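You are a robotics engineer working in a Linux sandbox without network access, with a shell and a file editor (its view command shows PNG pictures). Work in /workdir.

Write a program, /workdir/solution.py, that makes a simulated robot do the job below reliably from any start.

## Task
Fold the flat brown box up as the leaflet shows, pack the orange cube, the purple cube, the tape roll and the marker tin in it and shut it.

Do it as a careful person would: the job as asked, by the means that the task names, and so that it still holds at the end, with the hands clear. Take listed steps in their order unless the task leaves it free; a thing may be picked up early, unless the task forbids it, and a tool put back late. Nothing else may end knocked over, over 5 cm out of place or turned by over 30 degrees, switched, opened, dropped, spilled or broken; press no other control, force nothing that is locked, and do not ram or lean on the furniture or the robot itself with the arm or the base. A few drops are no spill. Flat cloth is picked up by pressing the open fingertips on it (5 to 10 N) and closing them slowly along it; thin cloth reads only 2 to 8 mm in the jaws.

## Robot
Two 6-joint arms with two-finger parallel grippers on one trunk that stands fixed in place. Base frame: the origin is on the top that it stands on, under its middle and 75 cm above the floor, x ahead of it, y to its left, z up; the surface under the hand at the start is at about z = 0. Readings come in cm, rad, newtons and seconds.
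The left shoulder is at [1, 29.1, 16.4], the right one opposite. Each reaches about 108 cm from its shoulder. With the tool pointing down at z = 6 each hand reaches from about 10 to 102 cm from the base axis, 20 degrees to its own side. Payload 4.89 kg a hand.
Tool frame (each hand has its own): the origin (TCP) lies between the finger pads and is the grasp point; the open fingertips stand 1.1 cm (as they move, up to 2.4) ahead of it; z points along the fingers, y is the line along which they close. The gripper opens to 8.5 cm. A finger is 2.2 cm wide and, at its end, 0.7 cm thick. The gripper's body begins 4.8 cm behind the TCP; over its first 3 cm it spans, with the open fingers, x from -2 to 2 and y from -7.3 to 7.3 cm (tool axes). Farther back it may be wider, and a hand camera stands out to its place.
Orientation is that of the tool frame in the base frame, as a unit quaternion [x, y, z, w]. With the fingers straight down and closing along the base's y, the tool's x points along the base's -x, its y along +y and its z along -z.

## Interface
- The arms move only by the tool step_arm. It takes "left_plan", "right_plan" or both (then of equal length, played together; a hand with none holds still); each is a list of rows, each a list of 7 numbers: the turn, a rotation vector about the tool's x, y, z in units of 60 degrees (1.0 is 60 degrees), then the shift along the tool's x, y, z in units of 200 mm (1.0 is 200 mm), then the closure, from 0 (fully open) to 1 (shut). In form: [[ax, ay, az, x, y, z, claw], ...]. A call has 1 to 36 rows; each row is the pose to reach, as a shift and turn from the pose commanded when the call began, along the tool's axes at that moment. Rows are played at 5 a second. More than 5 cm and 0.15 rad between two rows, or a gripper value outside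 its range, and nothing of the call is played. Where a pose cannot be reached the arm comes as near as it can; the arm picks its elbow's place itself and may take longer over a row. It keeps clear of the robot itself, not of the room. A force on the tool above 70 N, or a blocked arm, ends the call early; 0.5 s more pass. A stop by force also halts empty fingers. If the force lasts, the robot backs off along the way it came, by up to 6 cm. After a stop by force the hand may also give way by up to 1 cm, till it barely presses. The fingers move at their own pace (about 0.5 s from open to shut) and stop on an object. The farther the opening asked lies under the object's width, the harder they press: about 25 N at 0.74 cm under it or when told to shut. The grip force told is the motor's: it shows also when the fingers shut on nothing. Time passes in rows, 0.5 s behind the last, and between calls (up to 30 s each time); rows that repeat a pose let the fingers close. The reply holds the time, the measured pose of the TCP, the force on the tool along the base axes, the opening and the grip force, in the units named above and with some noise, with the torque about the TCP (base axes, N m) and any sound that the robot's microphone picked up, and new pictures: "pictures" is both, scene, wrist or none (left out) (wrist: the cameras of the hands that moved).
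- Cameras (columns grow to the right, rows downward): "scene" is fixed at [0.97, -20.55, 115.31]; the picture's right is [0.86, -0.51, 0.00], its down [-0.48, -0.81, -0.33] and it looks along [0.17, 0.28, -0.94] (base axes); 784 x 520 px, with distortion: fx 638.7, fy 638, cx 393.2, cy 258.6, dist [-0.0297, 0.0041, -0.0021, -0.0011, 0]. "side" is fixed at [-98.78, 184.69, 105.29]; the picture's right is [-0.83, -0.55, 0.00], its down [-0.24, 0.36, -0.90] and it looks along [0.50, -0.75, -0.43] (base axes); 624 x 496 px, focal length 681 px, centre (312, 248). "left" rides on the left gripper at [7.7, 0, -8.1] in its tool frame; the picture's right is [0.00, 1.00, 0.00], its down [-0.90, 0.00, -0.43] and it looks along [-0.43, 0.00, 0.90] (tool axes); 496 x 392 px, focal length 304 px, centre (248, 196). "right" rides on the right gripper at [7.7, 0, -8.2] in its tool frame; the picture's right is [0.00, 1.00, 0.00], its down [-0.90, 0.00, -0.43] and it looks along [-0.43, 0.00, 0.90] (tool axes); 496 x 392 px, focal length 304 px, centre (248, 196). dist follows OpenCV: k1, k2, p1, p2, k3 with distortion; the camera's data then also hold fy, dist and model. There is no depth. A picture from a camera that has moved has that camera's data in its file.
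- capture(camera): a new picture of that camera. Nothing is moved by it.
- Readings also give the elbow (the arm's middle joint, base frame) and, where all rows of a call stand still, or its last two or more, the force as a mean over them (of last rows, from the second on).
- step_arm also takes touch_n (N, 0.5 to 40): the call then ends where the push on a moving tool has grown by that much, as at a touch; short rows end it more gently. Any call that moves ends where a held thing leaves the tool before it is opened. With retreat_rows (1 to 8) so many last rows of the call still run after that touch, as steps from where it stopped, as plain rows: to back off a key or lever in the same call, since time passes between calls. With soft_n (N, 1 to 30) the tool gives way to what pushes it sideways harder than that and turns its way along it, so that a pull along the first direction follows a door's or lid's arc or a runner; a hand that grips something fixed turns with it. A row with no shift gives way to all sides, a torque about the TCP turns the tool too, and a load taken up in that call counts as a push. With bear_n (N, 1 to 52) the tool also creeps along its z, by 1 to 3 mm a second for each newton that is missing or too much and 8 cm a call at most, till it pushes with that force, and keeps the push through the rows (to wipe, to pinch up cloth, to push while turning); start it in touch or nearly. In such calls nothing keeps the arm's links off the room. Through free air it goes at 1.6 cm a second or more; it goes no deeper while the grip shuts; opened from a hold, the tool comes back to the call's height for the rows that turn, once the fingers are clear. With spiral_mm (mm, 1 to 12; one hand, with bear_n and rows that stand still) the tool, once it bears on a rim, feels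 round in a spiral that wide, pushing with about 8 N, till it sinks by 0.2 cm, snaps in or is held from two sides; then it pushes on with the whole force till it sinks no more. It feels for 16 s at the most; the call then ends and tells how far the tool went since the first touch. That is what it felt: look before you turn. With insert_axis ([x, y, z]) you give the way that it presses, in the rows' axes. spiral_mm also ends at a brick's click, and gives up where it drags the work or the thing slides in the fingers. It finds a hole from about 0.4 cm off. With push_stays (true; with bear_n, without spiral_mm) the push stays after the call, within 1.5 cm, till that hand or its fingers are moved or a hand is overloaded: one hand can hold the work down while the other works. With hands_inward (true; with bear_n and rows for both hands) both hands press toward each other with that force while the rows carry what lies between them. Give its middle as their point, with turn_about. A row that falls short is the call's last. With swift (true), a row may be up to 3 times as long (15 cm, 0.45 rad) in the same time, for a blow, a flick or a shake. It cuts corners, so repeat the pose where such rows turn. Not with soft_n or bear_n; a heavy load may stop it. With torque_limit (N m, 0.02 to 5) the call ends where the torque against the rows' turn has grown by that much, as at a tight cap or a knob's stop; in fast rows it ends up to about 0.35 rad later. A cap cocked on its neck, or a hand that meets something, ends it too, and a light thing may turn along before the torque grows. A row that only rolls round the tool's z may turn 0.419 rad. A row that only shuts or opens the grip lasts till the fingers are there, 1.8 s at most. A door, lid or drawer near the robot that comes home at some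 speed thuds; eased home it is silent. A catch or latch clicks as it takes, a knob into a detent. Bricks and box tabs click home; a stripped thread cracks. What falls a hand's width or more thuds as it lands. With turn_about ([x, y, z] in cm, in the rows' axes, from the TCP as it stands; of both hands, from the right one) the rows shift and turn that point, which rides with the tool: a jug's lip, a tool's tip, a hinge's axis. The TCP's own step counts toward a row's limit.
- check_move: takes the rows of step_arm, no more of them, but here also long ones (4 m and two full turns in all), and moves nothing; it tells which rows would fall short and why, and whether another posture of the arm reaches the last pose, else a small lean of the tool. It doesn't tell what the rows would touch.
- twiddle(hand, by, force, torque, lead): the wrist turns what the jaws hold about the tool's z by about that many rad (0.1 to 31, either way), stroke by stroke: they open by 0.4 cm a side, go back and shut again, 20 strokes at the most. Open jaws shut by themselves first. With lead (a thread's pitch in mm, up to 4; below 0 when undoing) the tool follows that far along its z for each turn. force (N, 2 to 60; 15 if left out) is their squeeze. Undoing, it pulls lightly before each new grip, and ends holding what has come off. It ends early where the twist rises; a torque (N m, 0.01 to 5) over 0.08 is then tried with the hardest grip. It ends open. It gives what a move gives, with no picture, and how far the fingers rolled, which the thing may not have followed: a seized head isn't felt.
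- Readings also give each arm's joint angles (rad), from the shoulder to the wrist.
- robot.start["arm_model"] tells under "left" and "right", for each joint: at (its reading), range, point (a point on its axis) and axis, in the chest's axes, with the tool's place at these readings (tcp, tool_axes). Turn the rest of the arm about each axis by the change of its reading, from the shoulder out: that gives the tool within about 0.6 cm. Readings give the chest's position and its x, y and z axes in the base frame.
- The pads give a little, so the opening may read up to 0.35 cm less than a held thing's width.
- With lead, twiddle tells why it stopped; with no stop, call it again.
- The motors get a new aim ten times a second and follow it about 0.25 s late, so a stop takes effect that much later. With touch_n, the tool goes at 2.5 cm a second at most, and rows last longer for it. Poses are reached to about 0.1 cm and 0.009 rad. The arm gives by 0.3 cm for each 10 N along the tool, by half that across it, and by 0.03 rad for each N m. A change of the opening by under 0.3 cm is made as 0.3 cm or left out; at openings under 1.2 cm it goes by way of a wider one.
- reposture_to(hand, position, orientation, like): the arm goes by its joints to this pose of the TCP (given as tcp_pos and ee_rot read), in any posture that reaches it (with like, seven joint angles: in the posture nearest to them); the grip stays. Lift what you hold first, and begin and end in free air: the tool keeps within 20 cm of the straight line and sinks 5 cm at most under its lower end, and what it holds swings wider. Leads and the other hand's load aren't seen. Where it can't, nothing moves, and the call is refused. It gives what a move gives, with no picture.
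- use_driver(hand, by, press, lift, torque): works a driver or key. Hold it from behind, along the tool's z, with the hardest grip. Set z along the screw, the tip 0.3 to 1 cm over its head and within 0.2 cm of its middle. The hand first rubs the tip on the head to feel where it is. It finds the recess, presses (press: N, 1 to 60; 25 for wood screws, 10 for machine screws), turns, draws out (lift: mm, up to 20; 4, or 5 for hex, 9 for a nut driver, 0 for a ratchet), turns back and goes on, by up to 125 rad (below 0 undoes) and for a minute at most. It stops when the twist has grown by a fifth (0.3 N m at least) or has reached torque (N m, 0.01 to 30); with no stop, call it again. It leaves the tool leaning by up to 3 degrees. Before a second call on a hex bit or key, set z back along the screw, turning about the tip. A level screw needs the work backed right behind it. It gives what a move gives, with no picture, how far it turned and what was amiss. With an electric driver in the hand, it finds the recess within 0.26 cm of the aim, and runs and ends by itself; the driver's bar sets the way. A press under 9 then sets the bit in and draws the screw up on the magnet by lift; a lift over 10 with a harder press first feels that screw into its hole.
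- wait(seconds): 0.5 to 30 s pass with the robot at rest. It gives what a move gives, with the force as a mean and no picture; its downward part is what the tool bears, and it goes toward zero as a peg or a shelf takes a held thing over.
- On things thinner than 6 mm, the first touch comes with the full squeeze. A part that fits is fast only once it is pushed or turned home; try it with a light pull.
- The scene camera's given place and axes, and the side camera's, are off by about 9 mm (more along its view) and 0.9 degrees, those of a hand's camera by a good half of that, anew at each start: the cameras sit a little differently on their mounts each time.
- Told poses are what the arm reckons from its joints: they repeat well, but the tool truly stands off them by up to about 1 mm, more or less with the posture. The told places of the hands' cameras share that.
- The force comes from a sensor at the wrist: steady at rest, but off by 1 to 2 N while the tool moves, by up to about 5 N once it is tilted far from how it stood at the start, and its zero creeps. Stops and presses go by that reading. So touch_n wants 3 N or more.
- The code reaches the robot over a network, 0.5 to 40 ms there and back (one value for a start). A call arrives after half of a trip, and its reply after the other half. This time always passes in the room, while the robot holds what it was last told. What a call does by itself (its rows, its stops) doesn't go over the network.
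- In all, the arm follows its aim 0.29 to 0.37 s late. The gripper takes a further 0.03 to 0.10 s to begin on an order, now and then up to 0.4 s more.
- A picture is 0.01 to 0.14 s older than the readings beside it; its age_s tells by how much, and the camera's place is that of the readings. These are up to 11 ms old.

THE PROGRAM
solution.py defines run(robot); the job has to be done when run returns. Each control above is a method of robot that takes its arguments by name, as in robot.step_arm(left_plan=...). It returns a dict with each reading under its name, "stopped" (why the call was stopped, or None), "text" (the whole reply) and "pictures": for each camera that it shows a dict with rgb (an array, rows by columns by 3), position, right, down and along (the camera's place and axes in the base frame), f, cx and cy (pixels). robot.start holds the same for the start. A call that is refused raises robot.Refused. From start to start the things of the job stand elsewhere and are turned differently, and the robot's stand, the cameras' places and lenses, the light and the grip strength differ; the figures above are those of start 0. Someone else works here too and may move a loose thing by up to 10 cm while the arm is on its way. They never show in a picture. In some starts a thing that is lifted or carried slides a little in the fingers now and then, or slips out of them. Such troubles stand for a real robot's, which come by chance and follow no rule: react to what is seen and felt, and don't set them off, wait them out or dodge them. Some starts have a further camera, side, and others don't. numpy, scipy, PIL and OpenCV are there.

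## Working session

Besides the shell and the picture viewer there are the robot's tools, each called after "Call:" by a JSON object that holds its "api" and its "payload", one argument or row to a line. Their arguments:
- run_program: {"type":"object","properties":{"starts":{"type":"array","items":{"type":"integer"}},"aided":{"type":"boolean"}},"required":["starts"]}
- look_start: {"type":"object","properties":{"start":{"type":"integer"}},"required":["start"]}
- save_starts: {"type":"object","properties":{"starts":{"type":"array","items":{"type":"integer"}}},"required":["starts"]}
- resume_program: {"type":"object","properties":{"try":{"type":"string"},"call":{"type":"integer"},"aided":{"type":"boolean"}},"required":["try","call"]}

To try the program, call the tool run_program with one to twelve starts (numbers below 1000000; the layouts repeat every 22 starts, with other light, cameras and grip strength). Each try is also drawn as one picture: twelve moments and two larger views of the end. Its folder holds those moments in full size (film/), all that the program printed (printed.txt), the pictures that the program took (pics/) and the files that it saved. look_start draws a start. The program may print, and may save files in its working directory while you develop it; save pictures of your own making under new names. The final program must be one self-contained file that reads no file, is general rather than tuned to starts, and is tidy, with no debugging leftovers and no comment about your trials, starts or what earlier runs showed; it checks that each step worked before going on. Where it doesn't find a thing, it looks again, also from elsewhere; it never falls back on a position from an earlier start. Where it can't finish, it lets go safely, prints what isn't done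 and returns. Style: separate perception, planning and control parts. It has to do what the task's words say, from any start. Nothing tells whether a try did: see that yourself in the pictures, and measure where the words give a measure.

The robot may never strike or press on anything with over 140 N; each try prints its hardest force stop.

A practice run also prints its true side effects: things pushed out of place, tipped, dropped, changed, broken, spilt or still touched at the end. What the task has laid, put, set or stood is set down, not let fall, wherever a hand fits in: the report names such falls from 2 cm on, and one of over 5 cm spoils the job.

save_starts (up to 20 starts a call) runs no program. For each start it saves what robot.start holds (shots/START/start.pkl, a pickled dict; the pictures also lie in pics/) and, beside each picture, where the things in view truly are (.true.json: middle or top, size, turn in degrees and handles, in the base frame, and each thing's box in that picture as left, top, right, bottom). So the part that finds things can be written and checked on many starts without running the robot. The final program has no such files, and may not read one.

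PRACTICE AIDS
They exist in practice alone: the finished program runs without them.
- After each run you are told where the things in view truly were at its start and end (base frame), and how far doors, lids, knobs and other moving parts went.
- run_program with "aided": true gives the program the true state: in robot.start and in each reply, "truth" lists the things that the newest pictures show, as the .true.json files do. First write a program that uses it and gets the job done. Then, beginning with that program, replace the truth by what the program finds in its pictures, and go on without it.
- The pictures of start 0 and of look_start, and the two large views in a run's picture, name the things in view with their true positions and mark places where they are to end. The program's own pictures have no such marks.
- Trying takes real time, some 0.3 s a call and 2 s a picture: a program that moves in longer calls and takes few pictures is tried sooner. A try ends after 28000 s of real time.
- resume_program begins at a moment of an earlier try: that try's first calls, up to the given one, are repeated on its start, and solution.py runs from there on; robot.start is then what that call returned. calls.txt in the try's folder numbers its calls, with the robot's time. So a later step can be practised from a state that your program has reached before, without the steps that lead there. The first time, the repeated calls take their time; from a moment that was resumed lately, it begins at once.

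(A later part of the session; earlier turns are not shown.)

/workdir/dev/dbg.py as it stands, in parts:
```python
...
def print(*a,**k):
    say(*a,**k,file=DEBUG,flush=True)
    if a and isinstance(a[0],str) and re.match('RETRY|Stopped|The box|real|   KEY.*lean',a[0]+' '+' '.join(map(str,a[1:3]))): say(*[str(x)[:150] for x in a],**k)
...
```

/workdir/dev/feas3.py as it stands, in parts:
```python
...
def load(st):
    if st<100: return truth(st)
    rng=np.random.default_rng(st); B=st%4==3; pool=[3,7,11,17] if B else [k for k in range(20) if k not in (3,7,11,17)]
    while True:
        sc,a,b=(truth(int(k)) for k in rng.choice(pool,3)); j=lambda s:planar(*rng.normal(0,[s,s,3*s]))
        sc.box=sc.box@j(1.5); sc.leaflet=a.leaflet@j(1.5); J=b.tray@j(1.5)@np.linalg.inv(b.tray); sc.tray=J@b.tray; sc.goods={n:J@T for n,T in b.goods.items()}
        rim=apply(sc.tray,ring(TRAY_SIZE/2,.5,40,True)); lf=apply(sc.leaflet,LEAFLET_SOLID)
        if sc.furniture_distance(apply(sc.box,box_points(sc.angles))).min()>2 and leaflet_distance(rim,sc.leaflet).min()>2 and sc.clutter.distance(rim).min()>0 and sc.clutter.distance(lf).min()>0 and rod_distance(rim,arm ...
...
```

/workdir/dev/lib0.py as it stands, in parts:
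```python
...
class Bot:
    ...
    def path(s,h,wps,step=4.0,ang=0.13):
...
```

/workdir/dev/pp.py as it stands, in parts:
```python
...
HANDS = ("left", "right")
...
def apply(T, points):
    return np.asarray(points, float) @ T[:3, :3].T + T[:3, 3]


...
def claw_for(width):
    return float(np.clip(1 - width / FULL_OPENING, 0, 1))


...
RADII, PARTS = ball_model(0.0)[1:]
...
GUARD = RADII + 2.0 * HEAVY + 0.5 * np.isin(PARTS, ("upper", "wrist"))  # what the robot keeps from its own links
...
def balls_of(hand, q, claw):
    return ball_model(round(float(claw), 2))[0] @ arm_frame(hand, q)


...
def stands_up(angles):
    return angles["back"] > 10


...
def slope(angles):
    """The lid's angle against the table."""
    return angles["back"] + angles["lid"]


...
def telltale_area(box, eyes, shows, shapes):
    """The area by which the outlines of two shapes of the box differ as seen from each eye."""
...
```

```bash
cd /workdir && grep -h "KEY 401" runs/110_start59/debug.txt | cut -c180-600; grep -B6 -A6 "STOP.*blocked" runs/110_start67/debug.txt | cut -c1-330; cat > dev/gd.py <<'EOF'
import sys; sys.path.insert(0,'/workdir/dev')
from st import *
def near(r,top=4):
    B=[balls_of(h,np.delete(r[h+'_joint angles'],2),claw_for(r[h+'_grip_width'])) for h in HANDS]
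    D=np.linalg.norm(B[0][:,None]-B[1],axis=-1)-GUARD[:,None]-GUARD
    out={}
    for k in np.argsort(D.ravel())[:60]:
        i,j=np.unravel_index(k,D.shape); out.setdefault((str(PARTS[i]),str(PARTS[j])),(round(float(D[i,j]),1),int(i),int(j)))
    return list(out.items())[:top]
if __name__=='__main__':
    C=pickle.load(open(f'/workdir/runs/{sys.argv[1]}/calls.pkl','rb'))
    for n,name,k,r in C:
        if int(sys.argv[2])<=n<=int(sys.argv[3]): print(n,near(r),(r['stopped'] or '')[:50])
EOF
python3 dev/gd.py 110_start59 396 402; python3 - <<'EOF'
import sys; sys.path.insert(0,'/workdir/dev')
from gd import *
print(list(enumerate(zip(map(str,PARTS),RADII.tolist())))[:50])
import glob
for run in sorted(glob.glob('runs/110_*')+glob.glob('runs/107_*')+glob.glob('runs/106_*')):
    C=pickle.load(open(run+'/calls.pkl','rb')); best={}
    for n,name,k,r in C:
        flag='other arm' in str(r.get('stopped'))+str([v for a,v in r.items() if 'reach' in a])
        if flag: print(run,n,'EVENT',near(r,3))
        else:
            for key,v in near(r,2):
                if v[0]<best.get(key,(2.2,))[0]: best[key]=(*v,n)
    print(run,best)
EOF
```

```text
   KEY 401 right hand out of reach, approached as far as the arm can row 4 (row 4: the arm would meet the other arm; short by 0.5 cm and 0.0 rad)
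   peak [-6.5 -0.1  2.5] F [-1.5 -0.6 11. ] w 0.0 call 93
   view right 0.68 0
   fit 0.99 0.97 126.5 {'left side': 85}
     = find_box True call 97 log 23 ([21.0, 19.1], 20)
      T find_box LBE=-6.7 LFE=-6.8 Lside=83.7 err=(-0.0, -0.0, 0, 0)
plan left front ear right 1.4 1.1 off 0 z [ 0.  0. -1.] t 257
STOP stopped in row 26 (left hand): the arm was blocked (arm near the other arm); the commanded pose is now the measured one [-1.05 -0.96  1.4   1.07  0.55 -1.64] [ 0.94  0.21  1.43  1.77  1.28 -2.7 ]
RETRY the left hand's move ended early (stopped in row 26 (left hand): the arm was blocked (arm near the other arm); the commanded pose is now the measured one)
   view left 0.61 0
   fit 1.0 0.97 129.5 {'right front ear': -6}
     = find_box True call 100 log 24 ([21.0, 18.9], 20)
      T find_box err=(-0.1, -0.1, 0, 0)
plan left front ear right 1.4 1.1 off 0 z [ 0.  0. -1.] t 273
396 [(('wrist', 'wrist'), (4.0, 26, 30)), (('fore', 'wrist'), (5.3, 25, 30)), (('hand', 'hand'), (8.5, 41, 51)), (('hand', 'link'), (8.5, 41, 52))] 
397 [(('wrist', 'wrist'), (3.2, 26, 30)), (('fore', 'wrist'), (4.5, 25, 30)), (('hand', 'link'), (8.3, 41, 52)), (('hand', 'hand'), (8.3, 41, 51))] 
398 [(('wrist', 'wrist'), (2.8, 26, 30)), (('fore', 'wrist'), (3.9, 25, 30)), (('hand', 'hand'), (7.5, 41, 41)), (('hand', 'link'), (7.7, 41, 52))] 
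399 [(('wrist', 'wrist'), (2.9, 26, 30)), (('fore', 'wrist'), (3.9, 25, 30)), (('hand', 'hand'), (6.7, 41, 41)), (('hand', 'link'), (7.2, 41, 52))] 
400 [(('wrist', 'wrist'), (2.5, 26, 30)), (('fore', 'wrist'), (3.4, 25, 30)), (('hand', 'hand'), (6.0, 41, 41)), (('hand', 'link'), (6.7, 41, 52))] 
401 [(('wrist', 'wrist'), (1.9, 26, 30)), (('fore', 'wrist'), (2.6, 25, 30)), (('hand', 'hand'), (4.8, 41, 41)), (('link', 'pad'), (6.2, 46, 54))] 
402 [(('wrist', 'wrist'), (1.7, 26, 30)), (('fore', 'wrist'), (2.4, 25, 30)), (('hand', 'hand'), (4.6, 41, 41)), (('pad', 'pad'), (5.6, 48, 54))] 
[(0, ('base', 7.0)), (1, ('base', 7.0)), (2, ('base', 7.0)), (3, ('shoulder', 6.0)), (4, ('shoulder', 6.0)), (5, ('shoulder', 6.0)), (6, ('upper', 5.0)), (7, ('upper', 5.0)), (8, ('upper', 5.0)), (9, ('upper', 5.0)), (10, ('upper', 5.0)), (11, ('upper', 5.0)), (12, ('upper', 5.0)), (13, ('upper', 5.0)), (14, ('elbow', 5.7)), (15, ('elbow', 5.7)), (16, ('elbow', 5.7)), (17, ('fore', 4.0)), (18, ('fore', 4.0)), (19, ('fore', 4.0)), (20, ('fore', 4.0)), (21, ('fore', 4.0)), (22, ('fore', 4.0)), (23, ('fore', 4.0)), (24, ('fore', 4.0)), (25, ('fore', 4.0)), (26, ('wrist', 4.1)), (27, ('wrist', 4.1)), (28, ('wrist', 4.1)), (29, ('wrist', 4.1)), (30, ('wrist', 4.1)), (31, ('wrist', 4.1)), (32, ('wrist', 4.1)), (33, ('wrist', 4.1)), (34, ('wrist', 4.1)), (35, ('wrist', 4.1)), (36, ('hand', 3.9)), (37, ('hand', 3.9)), (38, ('hand', 3.9)), (39, ('hand', 1.9)), (40, ('hand', 1.0)), (41, ('hand', 1.9)), (42, ('hand', 2.0)), (43, ('hand', 1.8)), (44, ('hand', 2.0)), (45, ('hand', 1.6)), (46, ('link', 1.6)), (47, ('pad', 1.1)), (48, ('pad', 1.0)), (49, ('hand', 1.8))]
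runs/106_start0 166 EVENT [(('wrist', 'pad'), (2.9, 26, 48)), (('wrist', 'link'), (3.2, 27, 46)), (('fore', 'pad'), (3.4, 25, 48))]
runs/106_start0 167 EVENT [(('wrist', 'pad'), (3.0, 26, 48)), (('wrist', 'link'), (3.2, 27, 46)), (('fore', 'pad'), (3.4, 25, 48))]
runs/106_start0 168 EVENT [(('wrist', 'pad'), (3.0, 26, 48)), (('wrist', 'link'), (3.2, 27, 46)), (('fore', 'pad'), (3.4, 25, 48))]
runs/106_start0 169 EVENT [(('wrist', 'pad'), (3.0, 26, 48)), (('wrist', 'link'), (3.2, 27, 46)), (('fore', 'pad'), (3.4, 25, 48))]
runs/106_start0 170 EVENT [(('wrist', 'pad'), (3.0, 26, 48)), (('wrist', 'link'), (3.2, 27, 46)), (('fore', 'pad'), (3.4, 25, 48))]
runs/106_start0 171 EVENT [(('wrist', 'pad'), (3.0, 26, 48)), (('wrist', 'link'), (3.2, 27, 46)), (('fore', 'pad'), (3.4, 25, 48))]
runs/106_start0 {('wrist', 'link'): (1.6, 34, 46, 70), ('wrist', 'hand'): (1.7, 34, 45, 70), ('hand', 'hand'): (2.0, 41, 41, 259), ('pad', 'wrist'): (2.1, 48, 31, 411)}
runs/106_start1 {('wrist', 'wrist'): (2.1, 30, 33, 40), ('hand', 'link'): (1.9, 41, 52, 335), ('pad', 'wrist'): (2.0, 48, 30, 436)}
runs/106_start11 {('hand', 'link'): (1.6, 39, 52, 340), ('hand', 'hand'): (2.0, 39, 51, 340), ('pad', 'hand'): (1.9, 48, 49, 473)}
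runs/106_start15 {('wrist', 'link'): (1.9, 26, 46, 42), ('wrist', 'pad'): (2.0, 26, 48, 42), ('hand', 'hand'): (1.9, 41, 39, 342)}
runs/106_start2 {('wrist', 'pad'): (1.3, 30, 48, 362)}
runs/106_start21 {('hand', 'fore'): (0.6, 39, 21, 84), ('hand', 'hand'): (1.8, 41, 49, 105), ('pad', 'hand'): (1.8, 48, 49, 493)}
runs/106_start3 40 EVENT [(('wrist', 'upper'), (2.3, 35, 13)), (('wrist', 'elbow'), (2.5, 33, 16)), (('hand', 'upper'), (2.9, 36, 13))]
runs/106_start3 41 EVENT [(('wrist', 'upper'), (2.5, 35, 13)), (('wrist', 'elbow'), (2.6, 33, 16)), (('hand', 'upper'), (3.1, 36, 13))]
runs/106_start3 42 EVENT [(('wrist', 'upper'), (2.5, 35, 13)), (('wrist', 'elbow'), (2.6, 33, 16)), (('hand', 'upper'), (3.1, 36, 13))]
runs/106_start3 {('upper', 'hand'): (2.1, 6, 43, 339), ('hand', 'pad'): (1.6, 41, 47, 355), ('hand', 'link'): (1.9, 41, 46, 355), ('hand', 'hand'): (1.4, 41, 50, 364), ('pad', 'hand'): (1.7, 48, 49, 552)}
runs/106_start4 {('wrist', 'pad'): (1.7, 34, 48, 67), ('pad', 'wrist'): (1.8, 48, 31, 428), ('wrist', 'wrist'): (1.4, 33, 30, 484), ('pad', 'hand'): (1.8, 54, 49, 487), ('link', 'hand'): (2.1, 46, 39, 487)}
runs/106_start5 {('wrist', 'pad'): (2.1, 34, 54, 213)}
runs/106_start7 {('hand', 'wrist'): (1.2, 45, 30, 204), ('link', 'wrist'): (1.3, 46, 30, 204), ('hand', 'link'): (1.7, 39, 52, 371), ('hand', 'hand'): (2.1, 39, 51, 371), ('pad', 'hand'): (1.7, 48, 49, 518)}
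runs/106_start8 {('wrist', 'pad'): (1.0, 33, 54, 65), ('hand', 'base'): (1.1, 43, 2, 429), ('hand', 'shoulder'): (0.8, 41, 3, 431), ('link', 'base'): (1.6, 46, 0, 432), ('hand', 'hand'): (2.1, 41, 43, 541)}
runs/106_start9 {('wrist', 'wrist'): (2.1, 26, 31, 41), ('hand', 'hand'): (1.2, 41, 43, 385), ('wrist', 'link'): (1.6, 34, 52, 285), ('wrist', 'pad'): (2.0, 33, 54, 285), ('hand', 'shoulder'): (1.5, 43, 4, 405), ('hand', 'base'): (1.7, 41, 2, 435)}
runs/107_start44 {('wrist', 'pad'): (1.3, 31, 54, 75), ('hand', 'hand'): (1.4, 41, 49, 98)}
runs/107_start45 {}
runs/107_start46 {}
runs/107_start47 {('wrist', 'hand'): (1.6, 34, 51, 254), ('wrist', 'link'): (1.9, 34, 52, 254), ('hand', 'wrist'): (2.1, 51, 33, 307), ('hand', 'hand'): (1.4, 39, 41, 342), ('hand', 'link'): (1.8, 41, 46, 347), ('pad', 'hand'): (1.7, 48, 49, 470)}
runs/107_start48 {('wrist', 'pad'): (1.7, 34, 48, 71)}
runs/107_start51 456 EVENT [(('wrist', 'pad'), (2.2, 26, 48)), (('fore', 'pad'), (3.0, 25, 48)), (('wrist', 'link'), (4.8, 26, 46))]
runs/107_start51 457 EVENT [(('wrist', 'pad'), (2.1, 26, 48)), (('fore', 'pad'), (2.9, 25, 48)), (('wrist', 'link'), (4.7, 26, 46))]
runs/107_start51 {('hand', 'hand'): (1.9, 39, 41, 340), ('pad', 'hand'): (1.8, 48, 49, 505), ('pad', 'wrist'): (0.2, 48, 30, 428), ('hand', 'link'): (1.8, 41, 46, 358), ('link', 'wrist'): (1.4, 46, 30, 428)}
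runs/107_start52 {('wrist', 'pad'): (1.1, 33, 54, 67), ('pad', 'hand'): (2.1, 54, 36, 304), ('hand', 'wrist'): (2.1, 51, 33, 304), ('hand', 'link'): (2.0, 41, 46, 342), ('hand', 'shoulder'): (1.0, 41, 4, 396)}
runs/107_start53 {('hand', 'hand'): (1.6, 41, 41, 373), ('hand', 'base'): (1.6, 41, 2, 431)}
runs/107_start54 {}
runs/107_start57 {('wrist', 'pad'): (1.9, 34, 48, 65)}
runs/107_start59 {}
runs/107_start64 {('wrist', 'pad'): (1.1, 30, 54, 157), ('hand', 'hand'): (2.0, 41, 41, 280), ('hand', 'link'): (2.0, 39, 46, 374), ('pad', 'hand'): (1.7, 48, 49, 508)}
runs/110_start56 {('hand', 'link'): (1.8, 39, 46, 389), ('hand', 'hand'): (2.1, 39, 45, 389), ('hand', 'pad'): (1.8, 43, 54, 539)}
runs/110_start58 {('hand', 'hand'): (1.4, 41, 49, 109), ('hand', 'pad'): (1.4, 41, 53, 342), ('hand', 'link'): (1.8, 41, 52, 342), ('hand', 'wrist'): (2.0, 43, 31, 369), ('wrist', 'pad'): (1.5, 31, 48, 387), ('hand', 'base'): (1.4, 41, 1, 403)}
runs/110_start59 401 EVENT [(('wrist', 'wrist'), (1.9, 26, 30)), (('fore', 'wrist'), (2.6, 25, 30)), (('hand', 'hand'), (4.8, 41, 41))]
runs/110_start59 {('wrist', 'wrist'): (1.7, 26, 30, 402)}
runs/110_start62 {('wrist', 'link'): (1.9, 31, 52, 100), ('wrist', 'hand'): (1.9, 31, 51, 100), ('wrist', 'pad'): (1.4, 31, 54, 396)}
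runs/110_start67 98 EVENT [(('upper', 'pad'), (7.0, 8, 54)), (('upper', 'link'), (8.4, 9, 52)), (('upper', 'hand'), (9.2, 9, 51))]
runs/110_start67 {('hand', 'pad'): (1.8, 43, 54, 512)}
runs/110_start69 {('hand', 'hand'): (2.0, 41, 49, 90), ('pad', 'hand'): (1.7, 48, 49, 503)}
runs/110_start70 {('hand', 'pad'): (1.7, 49, 48, 497)}
runs/110_start75 {('hand', 'hand'): (1.9, 43, 41, 86), ('wrist', 'wrist'): (1.7, 26, 30, 401), ('hand', 'base'): (1.4, 41, 2, 443), ('pad', 'wrist'): (1.1, 54, 30, 471)}
runs/110_start76 {('hand', 'fore'): (1.6, 43, 21, 380)}
runs/110_start82 {('hand', 'hand'): (2.1, 41, 41, 246), ('hand', 'base'): (1.2, 41, 2, 372), ('fore', 'hand'): (2.0, 21, 39, 375), ('hand', 'pad'): (1.7, 43, 54, 502)}
runs/110_start83 {('wrist', 'pad'): (0.7, 30, 48, 262), ('pad', 'hand'): (1.8, 48, 49, 529), ('pad', 'wrist'): (2.1, 54, 35, 352), ('hand', 'hand'): (1.5, 39, 43, 389), ('hand', 'link'): (1.9, 41, 46, 394)}
runs/110_start87 {('hand', 'fore'): (1.8, 43, 21, 81), ('hand', 'hand'): (1.8, 41, 49, 102), ('wrist', 'pad'): (1.3, 34, 48, 161), ('wrist', 'link'): (1.7, 34, 46, 161), ('pad', 'wrist'): (1.2, 48, 34, 421), ('hand', 'pad'): (1.7, 43, 54, 503)}
```

```bash
cd /workdir && cat > dev/sl.py <<'EOF'
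import sys; sys.path.insert(0,'/workdir/dev')
from st import *
import glob
for run in sorted(glob.glob('runs/110_*')+glob.glob('runs/107_*')):
    L=pickle.load(open(run+'/log.pkl','rb')); true={}
    for i,e in enumerate(L[:-1]):
        for t in e['truth'] or []:
            if 'now' in t: true[t['name'][15:]]=(t['now'],i)
        a=L[i+1]['angles']
        if e['tag']=='inspect' and stands_up(e['angles']) and 'back wall' in true and true['back wall'][0]<80:
            eye=np.array(e['pic']['position']); loc=apply(np.linalg.inv(e['box']),eye)
            area=telltale_area(e['box'],eye[None],lambda p:np.ones((1,len(p)),bool),(e['angles'],{**e['angles'],'lid':e['angles']['lid']+12}))[0]
            print(run[5:],i,'est',round(a['back']),round(a['lid']),'true',true['back wall'][0],true['lid'][0],'*'*(true['back wall'][1]!=i)+'+'*(true['lid'][1]!=i),'slope err',round(slope(a)-true['back wall'][0]-true['lid'][0]),'eye',loc.round(0),'area',round(area))
EOF
python3 dev/sl.py
```

```text
107_start44 65 est 43 22 true 43.2 22.3  slope err -1 eye [11. 18. 49.] area 156
107_start44 82 est 43 15 true 40.3 19.1  slope err -1 eye [ 2.  6. 45.] area 115
107_start44 84 est 43 17 true 40.2 18.8  slope err 1 eye [-9.  5. 43.] area 34
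107_start44 86 est 43 17 true 40.1 18.6  slope err 1 eye [-9.  5. 43.] area 35
107_start44 88 est 42 17 true 40.0 18.5  slope err 1 eye [-9.  5. 43.] area 35
107_start44 90 est 42 17 true 39.9 18.4  slope err 1 eye [-9.  5. 43.] area 35
107_start44 92 est 43 16 true 39.8 18.2  slope err 1 eye [-9.  5. 43.] area 35
107_start44 94 est 42 16 true 39.7 18.0  slope err 1 eye [-9.  5. 43.] area 35
107_start44 96 est 42 16 true 39.6 17.8  slope err 1 eye [-9.  5. 43.] area 34
107_start44 98 est 42 16 true 39.5 17.7  slope err 1 eye [-9.  5. 43.] area 34
107_start44 100 est 42 16 true 39.4 17.6  slope err 1 eye [-9.  5. 43.] area 34
107_start44 101 est 42 16 true 39.4 17.6  slope err 1 eye [-9.  5. 43.] area 34
107_start44 103 est 43 15 true 39.3 17.5  slope err 1 eye [-9.  5. 43.] area 34
107_start45 64 est 44 20 true 43.2 21.5  slope err -1 eye [ 6. 21. 49.] area 163
107_start45 72 est 43 18 true 41.4 19.7  slope err 0 eye [-17.   6.  40.] area 41
107_start45 80 est 43 17 true 41.4 19.7 * slope err -1 eye [-9. -4. 42.] area 30
107_start45 82 est 42 18 true 41.4 19.1 * slope err -1 eye [-10.  -2.  42.] area 31
107_start46 61 est 44 21 true 43.0 23.1  slope err -1 eye [ 8. 20. 49.] area 161
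107_start46 78 est 43 21 true 42.0 21.3  slope err 0 eye [-9.  4. 44.] area 40
107_start47 65 est 46 21 true 43.9 23.2  slope err 0 eye [-9.  5. 44.] area 108
107_start48 64 est 43 24 true 43.5 24.0  slope err 0 eye [ 6. 21. 49.] area 166
107_start48 79 est 42 19 true 41.3 21.1  slope err -1 eye [ 1.  6. 45.] area 115
107_start48 81 est 43 19 true 41.2 21.0  slope err 0 eye [-9.  5. 43.] area 35
107_start48 83 est 43 19 true 41.1 20.8  slope err 1 eye [-9.  4. 43.] area 36
107_start48 85 est 43 19 true 41.0 20.7  slope err 1 eye [-9.  5. 43.] area 36
107_start48 87 est 43 20 true 40.9 20.6  slope err 1 eye [-9.  5. 43.] area 36
107_start48 89 est 43 19 true 40.8 20.5  slope err 1 eye [-9.  5. 43.] area 36
107_start48 91 est 43 19 true 40.7 20.4  slope err 1 eye [-9.  5. 43.] area 36
107_start48 93 est 43 19 true 40.6 20.3  slope err 1 eye [-9.  5. 43.] area 36
107_start48 95 est 43 18 true 40.5 20.1  slope err 1 eye [-9.  5. 43.] area 36
107_start48 97 est 42 19 true 40.4 20.0  slope err 1 eye [-9.  5. 43.] area 35
107_start48 98 est 43 19 true 40.4 20.0  slope err 1 eye [-9.  5. 43.] area 36
107_start48 99 est 43 18 true 40.4 20.0  slope err 1 eye [-9.  5. 43.] area 35
107_start48 100 est 43 18 true 40.4 20.0  slope err 1 eye [-9.  5. 43.] area 35
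107_start51 67 est 45 18 true 43.0 20.4  slope err -1 eye [-7. 21. 49.] area 156
107_start51 78 est 43 16 true 41.0 18.2  slope err 0 eye [-17.   7.  40.] area 49
107_start51 84 est 41 14 true 39.1 15.9  slope err 0 eye [ 9. 17. 42.] area 109
107_start52 64 est 45 22 true 44.2 23.6  slope err 0 eye [-7. 20. 49.] area 158
107_start53 68 est 28 37 true 41.3 21.5  slope err 2 eye [ 9. 19. 49.] area 156
107_start53 70 est 48 3 true 41.3 16.5 * slope err -6 eye [-9. -4. 41.] area 32
107_start53 84 est 42 14 true 38.1 16.5 * slope err 2 eye [ 9. -3. 41.] area 21
107_start53 85 est 43 15 true 38.1 16.5 * slope err 3 eye [ 9. -3. 42.] area 23
107_start53 86 est 43 14 true 38.1 16.5 * slope err 3 eye [ 9. -3. 42.] area 23
107_start54 64 est 44 22 true 43.6 23.1  slope err -1 eye [ 4. 22. 49.] area 162
107_start54 79 est 42 21 true 42.5 21.8  slope err 0 eye [-16.  12.  40.] area 103
107_start54 82 est 50 30 true 49.4 30.7  slope err 0 eye [-7. -6. 42.] area 30
107_start54 85 est 30 35 true 27.0 37.3  slope err 0 eye [-7. -8. 43.] area 39
107_start54 87 est 11 10 true 8.3 37.3 *+ slope err -25 eye [10. -3. 42.] area 32
107_start54 90 est 15 12 true 10.1 16.8  slope err 0 eye [-8.  0. 37.] area 17
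107_start57 59 est 44 20 true 43.1 21.7  slope err -1 eye [ 6. 21. 49.] area 164
107_start57 61 est 45 18 true 43.1 20.1 * slope err 0 eye [10. -3. 42.] area 32
107_start57 69 est 42 20 true 41.7 19.9 * slope err 0 eye [14. -3. 49.] area 35
107_start57 78 est 42 19 true 41.5 19.6 * slope err 0 eye [14. -3. 49.] area 35
107_start57 81 est 37 19 true 41.5 18.6 * slope err -5 eye [-16.  10.  40.] area 108
107_start57 83 est 37 18 true 35.9 18.6 + slope err 0 eye [-16.  12.  39.] area 41
107_start64 68 est 45 16 true 42.9 18.7  slope err -1 eye [-2.  5. 45.] area 115
107_start64 83 est 43 15 true 41.4 18.7 + slope err -1 eye [-17.   8.  40.] area 48
110_start56 69 est 43 24 true 43.6 23.3  slope err 0 eye [ 9. 20. 49.] area 156
110_start56 88 est 44 21 true 42.5 22.0  slope err 1 eye [16.  8. 40.] area 109
110_start58 62 est 45 22 true 43.9 23.0  slope err 0 eye [-2.  6. 45.] area 114
110_start58 76 est 43 20 true 42.0 21.0  slope err 0 eye [16.  8. 40.] area 112
110_start59 67 est 52 9 true 43.3 20.6  slope err -2 eye [ 9.  9. 51.] area 103
110_start59 69 est 51 11 true 43.3 20.6  slope err -2 eye [13. -2. 49.] area 33
110_start59 71 est 45 32 true 42.0 19.0  slope err 16 eye [16. 10. 40.] area 109
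110_start59 76 est 51 4 true 42.0 17.2 * slope err -4 eye [ 8. 23. 57.] area 167
110_start59 78 est 46 13 true 35.6 16.1  slope err 8 eye [ 9.  6. 43.] area 31
110_start59 83 est 21 26 true 19.9 61.1 + slope err -34 eye [19. 14. 47.] area 123
110_start59 84 est 22 23 true 19.9 61.1 *+ slope err -36 eye [19. 18. 45.] area 44
110_start62 63 est 44 22 true 43.3 23.0  slope err -1 eye [ 8. 16. 42.] area 117
110_start62 78 est 43 19 true 41.5 21.0  slope err 0 eye [17.  9. 40.] area 110
110_start67 66 est 43 24 true 44.0 22.9  slope err 0 eye [11.  8. 51.] area 101
110_start67 83 est 42 23 true 42.8 22.8 + slope err -1 eye [-20.   5.  57.] area 103
110_start69 68 est 43 22 true 43.1 22.2  slope err 0 eye [ 2.  6. 45.] area 115
110_start69 83 est 41 16 true 43.1 16.7 * slope err -3 eye [-8. -5. 42.] area 31
110_start70 65 est 43 22 true 43.6 22.0  slope err -1 eye [ 9.  5. 44.] area 41
110_start70 80 est 41 21 true 43.6 21.2 * slope err -3 eye [ 9. -5. 42.] area 32
110_start75 69 est 42 23 true 42.4 22.1  slope err 0 eye [17. 10. 40.] area 111
110_start75 84 est 44 18 true 41.9 20.7  slope err -1 eye [ 8.  7. 44.] area 107
110_start76 62 est 44 21 true 43.5 22.3  slope err 0 eye [-2.  6. 45.] area 115
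110_start76 77 est 43 20 true 43.5 22.2 *+ slope err -4 eye [16.  9. 40.] area 110
110_start82 63 est 45 21 true 43.2 23.5  slope err -1 eye [ 7. 17. 42.] area 155
110_start82 71 est 45 21 true 42.9 22.7  slope err 0 eye [17. 10. 40.] area 111
110_start82 82 est 43 21 true 42.9 22.7 *+ slope err -2 eye [17.  6. 40.] area 49
110_start83 72 est 46 20 true 43.7 22.5  slope err 0 eye [-9.  6. 44.] area 107
110_start83 87 est 43 21 true 42.1 20.9  slope err 0 eye [-2.  6. 45.] area 115
110_start87 63 est 44 23 true 43.0 24.1  slope err 0 eye [-2.  6. 45.] area 114
110_start87 80 est 44 21 true 42.1 22.4  slope err 0 eye [-2.  6. 45.] area 114
```

```bash
cd /workdir && for s in 75 59 83; do echo == $s; grep -B17 -A7 -m1 "RETRY" runs/110_start$s/debug.txt | cut -c1-170; done
```

```text
== 75
   peak [-6.1  6.8  2. ] F [ 0.4 -0.2  1. ] w 0.0 call 190
   view left 0.66 0
   fit 1.0 0.99 134.5 {'left back ear': 84}
     = find_box True call 194 log 42 ([7.0, 16.9], 65)
      T find_box LBE=81.6 Lside=79.8 err=(-0.1, 0.1, 0, 0)
plan inner right 1.9 1.6 off 0 z [ 0.  0. -1.] t 472
   confirm 0.92 0.99 60.5 0.12 0.1
      T confirm_box err=(0.0, 0.0, 0, 0)
   press [ 1.  10.4 48.5] [-1.6  4.2 47. ] [0.   0.02 0.  ]
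   pin [-0.1  6.8  0.4] [ 0.2 -0.  -1. ] [-1.6  4.2 47. ]
   edge [ -0.01 -21.02   0.06] [-1.3 -4.9  1.7]
   edge [ -0.   -20.95   0.07] [ -0.8 -10.5  -0.4]
   edge [  0.   -20.93   0.05] [ -0.8 -11.8   1. ]
   edge [  0.01 -20.87   0.11] [  1.1 -13.6  -0.5]
   peak [ -0.  -14.2   4. ] F [-0.  -1.1  0.4] w 0.0 call 211
   press [-1.7 -2.8 22.7] [ 0.9  1.4 23.7] [-0.01 -0.01  0.  ]
   pinched [  0.1 -15.5   2.3] F [-0.1 -1.4 -0.1] w 0.0 call 216
RETRY the inner wall is not between the fingers
   view left 0.75 0
   fit 0.97 0.99 117.0 {'front': -1, 'inner': 0}
     = find_box True call 221 log 45 ([7.2, 16.9], 65)
      T find_box err=(0.0, -0.0, 0, 0)
plan inner right 1.7 1.4 off 0 z [ 0.  0. -1.] t 524
   confirm 0.9 0.99 62.0 0.09 0.0
      T confirm_box err=(-0.0, 0.1, 0, 0)
== 59
   fit 1.0 0.93 104.0 {'right back ear': 79}
     = find_box True call 180 log 39 ([5.7, 17.8], 99)
      T find_box RBE=79.6 Rside=79.8 err=(-0.1, 0.3, -1, 0)
plan inner right 2.5 1.9 off 0 z [ 0.  0. -1.] t 450
   confirm 0.78 0.98 62.5 0.33 0.3
      T confirm_box err=(-0.1, -0.0, 0, 0)
   press [ 1.9 10.3 46.2] [ 0.4  5.6 47.3] [0. 0. 0.]
   pin [-0.1  6.8  0.3] [-0.  -0.4 -0.9] [ 0.4  5.6 47.3]
   edge [  0.04 -20.91   0.05] [-1.1 -2.9 -0.5]
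   edge [  0.01 -20.84   0.04] [-0.1 -7.8  0.4]
   edge [  0.   -20.79   0.09] [  0.4 -10.3  -0.1]
   edge [ -0.03 -20.74   0.11] [ -0.5 -12.7  -0.4]
   edge [ -0.03 -20.7    0.13] [ -0.6 -12.8  -0.1]
   edge [ -0.02 -20.69   0.15] [ -0.6 -13.9   0.2]
   peak [  0.  -14.2   3.9] F [ 0.1 -1.   0.3] w 0.0 call 200
   press [-3.1 -1.  25.8] [-3.2 -0.8 25.9] [0.01 0.   0.  ]
   pinched [ -0.  -15.6   2.2] F [-0.2 -0.7  0.1] w 0.0 call 205
RETRY the inner wall is not between the fingers
   view left 0.79 0
   fit 0.99 0.99 150.0 {'front': -2, 'inner': 5}
     = find_box True call 210 log 42 ([5.8, 17.9], 100)
      T find_box err=(-0.1, 0.2, 0, 0)
plan inner right 2.4 1.8 off 0 z [ 0.  0. -1.] t 507
   confirm 0.79 0.98 62.5 0.3 0.0
      T confirm_box err=(-0.1, -0.2, 0, 0)
== 83
   edge [ 0.02 38.35  0.06] [0.2 1.  2. ]
   edge [ 0.02 38.32  0.07] [1.3 2.1 0.2]
   edge [ 0.03 38.27  0.08] [0.  8.7 4. ]
   edge [ 0.02 38.22  0.07] [ 1.6 14.5  4.2]
   edge [ 0.02 38.19  0.07] [-0.7 15.6  1.9]
   peak [-0.1 33.4  3. ] F [-0.1 -0.7  0.1] w 0.0 call 282
   view left 0.72 0
   fit 1.0 0.98 152.5 {'flap': -6}
     = find_box True call 286 log 54 ([12.6, -19.3], -15)
      T find_box err=(-0.1, -0.1, 0, 0)
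plan flap left 3.0 3.0 off 0 z [ 0.  0. -1.] t 675
   confirm 0.93 0.99 57.5 0.28 0.3
      T confirm_box err=(0.1, 0.1, 0, 0)
   press [-9.  -9.2 48.3] [-2.1 -3.6 48.2] [-0.02 -0.01  0.  ]
   pin [ 6.1 18.7  0.3] [ 0.  0. -1.] [-2.1 -3.6 48.2]
   higher [ 0.01 38.97  0.27] 4.297183463481174
   edge [ 0.01 37.5   0.36] [-0.1  2.   2.9]
RETRY the card's edge is not where it was seen
   view left 0.74 0
   fit 1.0 0.98 162.5 {'flap': -6}
     = find_box True call 306 log 57 ([12.6, -19.2], -15)
      T find_box err=(-0.1, -0.1, 0, 0)
plan flap left 3.0 3.0 off 0 z [ 0.  0. -1.] t 709
   confirm 0.92 0.99 58.5 0.27 0.2
      T confirm_box err=(0.1, 0.1, 0, 0)
```

```bash
cd /workdir && for r in runs/107_* runs/110_*; do echo -n "${r#runs/}: "; grep "^plan" $r/debug.txt | sed -E 's/plan (.*) (left|right) -?[0-9.]+ -?[0-9.]+ off.*/\1/' | sort | uniq -c | awk '$1>1' | tr -s ' ' | tr '\n' ';'; echo; done; grep -A60 "^plan flap" runs/110_start83/debug.txt | sed -n '1,12p;28,48p' | cut -c1-150; grep -B3 -A24 "^plan inner" runs/110_start75/debug.txt | tail -20 | cut -c1-150
```

```text
107_start44: 
107_start45: 
107_start46: 
107_start47: 
107_start48: 
107_start51: 
107_start52: 
107_start53: 
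107_start54:  4 shut;
107_start57:  2 shut;
107_start59: 
107_start64:  2 right side;
110_start56:  3 left side;
110_start58:  2 right side;
110_start59:  2 inner; 2 left wing;
110_start62: 
110_start67:  2 left front ear;
110_start69: 
110_start70: 
110_start75:  2 inner;
110_start76: 
110_start82: 
110_start83:  3 flap;
110_start87: 
plan flap left 3.0 3.0 off 0 z [ 0.  0. -1.] t 629
   confirm 0.95 0.99 59.5 0.17 0.0
      T confirm_box err=(0.1, 0.2, 0, 0)
   press [-8.6 -9.1 48.5] [-4.1 -1.1 46. ] [-0.01 -0.01  0.  ]
   pin [ 6.  18.8  0.3] [ 0.  0. -1.] [-4.1 -1.1 46. ]
   edge [ 0.02 38.35  0.06] [0.2 1.  2. ]
   edge [ 0.02 38.32  0.07] [1.3 2.1 0.2]
   edge [ 0.03 38.27  0.08] [0.  8.7 4. ]
   edge [ 0.02 38.22  0.07] [ 1.6 14.5  4.2]
   edge [ 0.02 38.19  0.07] [-0.7 15.6  1.9]
   peak [-0.1 33.4  3. ] F [-0.1 -0.7  0.1] w 0.0 call 282
   view left 0.72 0
plan flap left 3.0 3.0 off 0 z [ 0.  0. -1.] t 709
   confirm 0.92 0.99 58.5 0.27 0.2
      T confirm_box err=(0.1, 0.1, 0, 0)
   press [-8.2 -9.  46.2] [-1.8 -3.6 48.5] [-0.02 -0.01  0.  ]
   pin [ 6.  18.7  0.3] [ 0.  0. -1.] [-1.8 -3.6 48.5]
   edge [-0.05 38.3   0.08] [-1.6  4.5  1. ]
   edge [-0.05 38.22  0.08] [0.7 9.8 1.3]
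   edge [-0.05 38.19  0.07] [-1.  14.9  2.3]
   edge [-0.05 38.19  0.07] [-0.7 14.6  2.3]
   edge [-0.06 38.17  0.07] [-0.8 16.1  2.8]
   peak [ 0.  33.1  3.7] F [-5.3 -3.6 22.4] w 0.0 call 324
   view left 0.72 0
   fit 0.99 0.98 150.0 {'flap': 63}
     = find_box True call 328 log 60 ([12.5, -19.2], -15)
      T find_box err=(-0.1, 0.0, 0, 0) flap=59.9
slack right wing
   grip? left 0 [ 1.  -0.  -0.2] 1.1 -0.5
   grip? left 0 [-0.9  0.1  0.3] 1.3 0.9
  move to [15. -9.] -25.0 for right wing 2.2
   confirm 1.0 0.99 32.5 0.07 0.1
      T confirm_box err=(-0.1, 0.0, 0, 0)
   edge [ -0.01 -21.01   0.02] [-1.3 -4.7  0.9]
   edge [ -0.01 -20.93   0.05] [-1.7 -8.  -0.5]
   edge [  0.   -20.89   0.05] [ -0.6 -12.3   0.6]
   edge [ -0.   -20.84   0.08] [ -1.1 -14.6  -0.6]
   peak [  0.  -14.3   4.1] F [-1.4 -3.3  2.5] w 0.0 call 238
   press [-2.4 -1.9 25.7] [ 0.6  2.  27. ] [-0.01 -0.01  0.  ]
   pinched [ -0.  -15.6   2.3] F [ 1.1 -2.9  0.3] w 0.28 call 243
   view left 0.71 0
   fit 0.98 0.99 104.5 {'front': 42, 'inner': 26}
     = find_box True call 249 log 48 ([7.1, 17.0], 65)
      T find_box Rside=81.6 err=(-0.0, -0.1, 0, 0) front=46.0 inner=20.4 rim=5.5
  move to [12. 15.] 65.0 for roll 3.0
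   confirm 1.0 0.99 22.0 0.15 0.1
      T confirm_box err=(0.1, -0.1, 0, 0)
   view left 0.76 0
   fit 1.0 0.99 135.0 {}
     = find_box True call 258 log 50 ([11.8, 15.1], 65)
      T find_box Rside=84.1 err=(0.1, 0.2, 0, 0)
plan roll right 2.9 1.6 off -5 z [ 0.2 -0.  -1. ] t 608
   confirm 0.85 0.98 65.0 0.02 0.1
```

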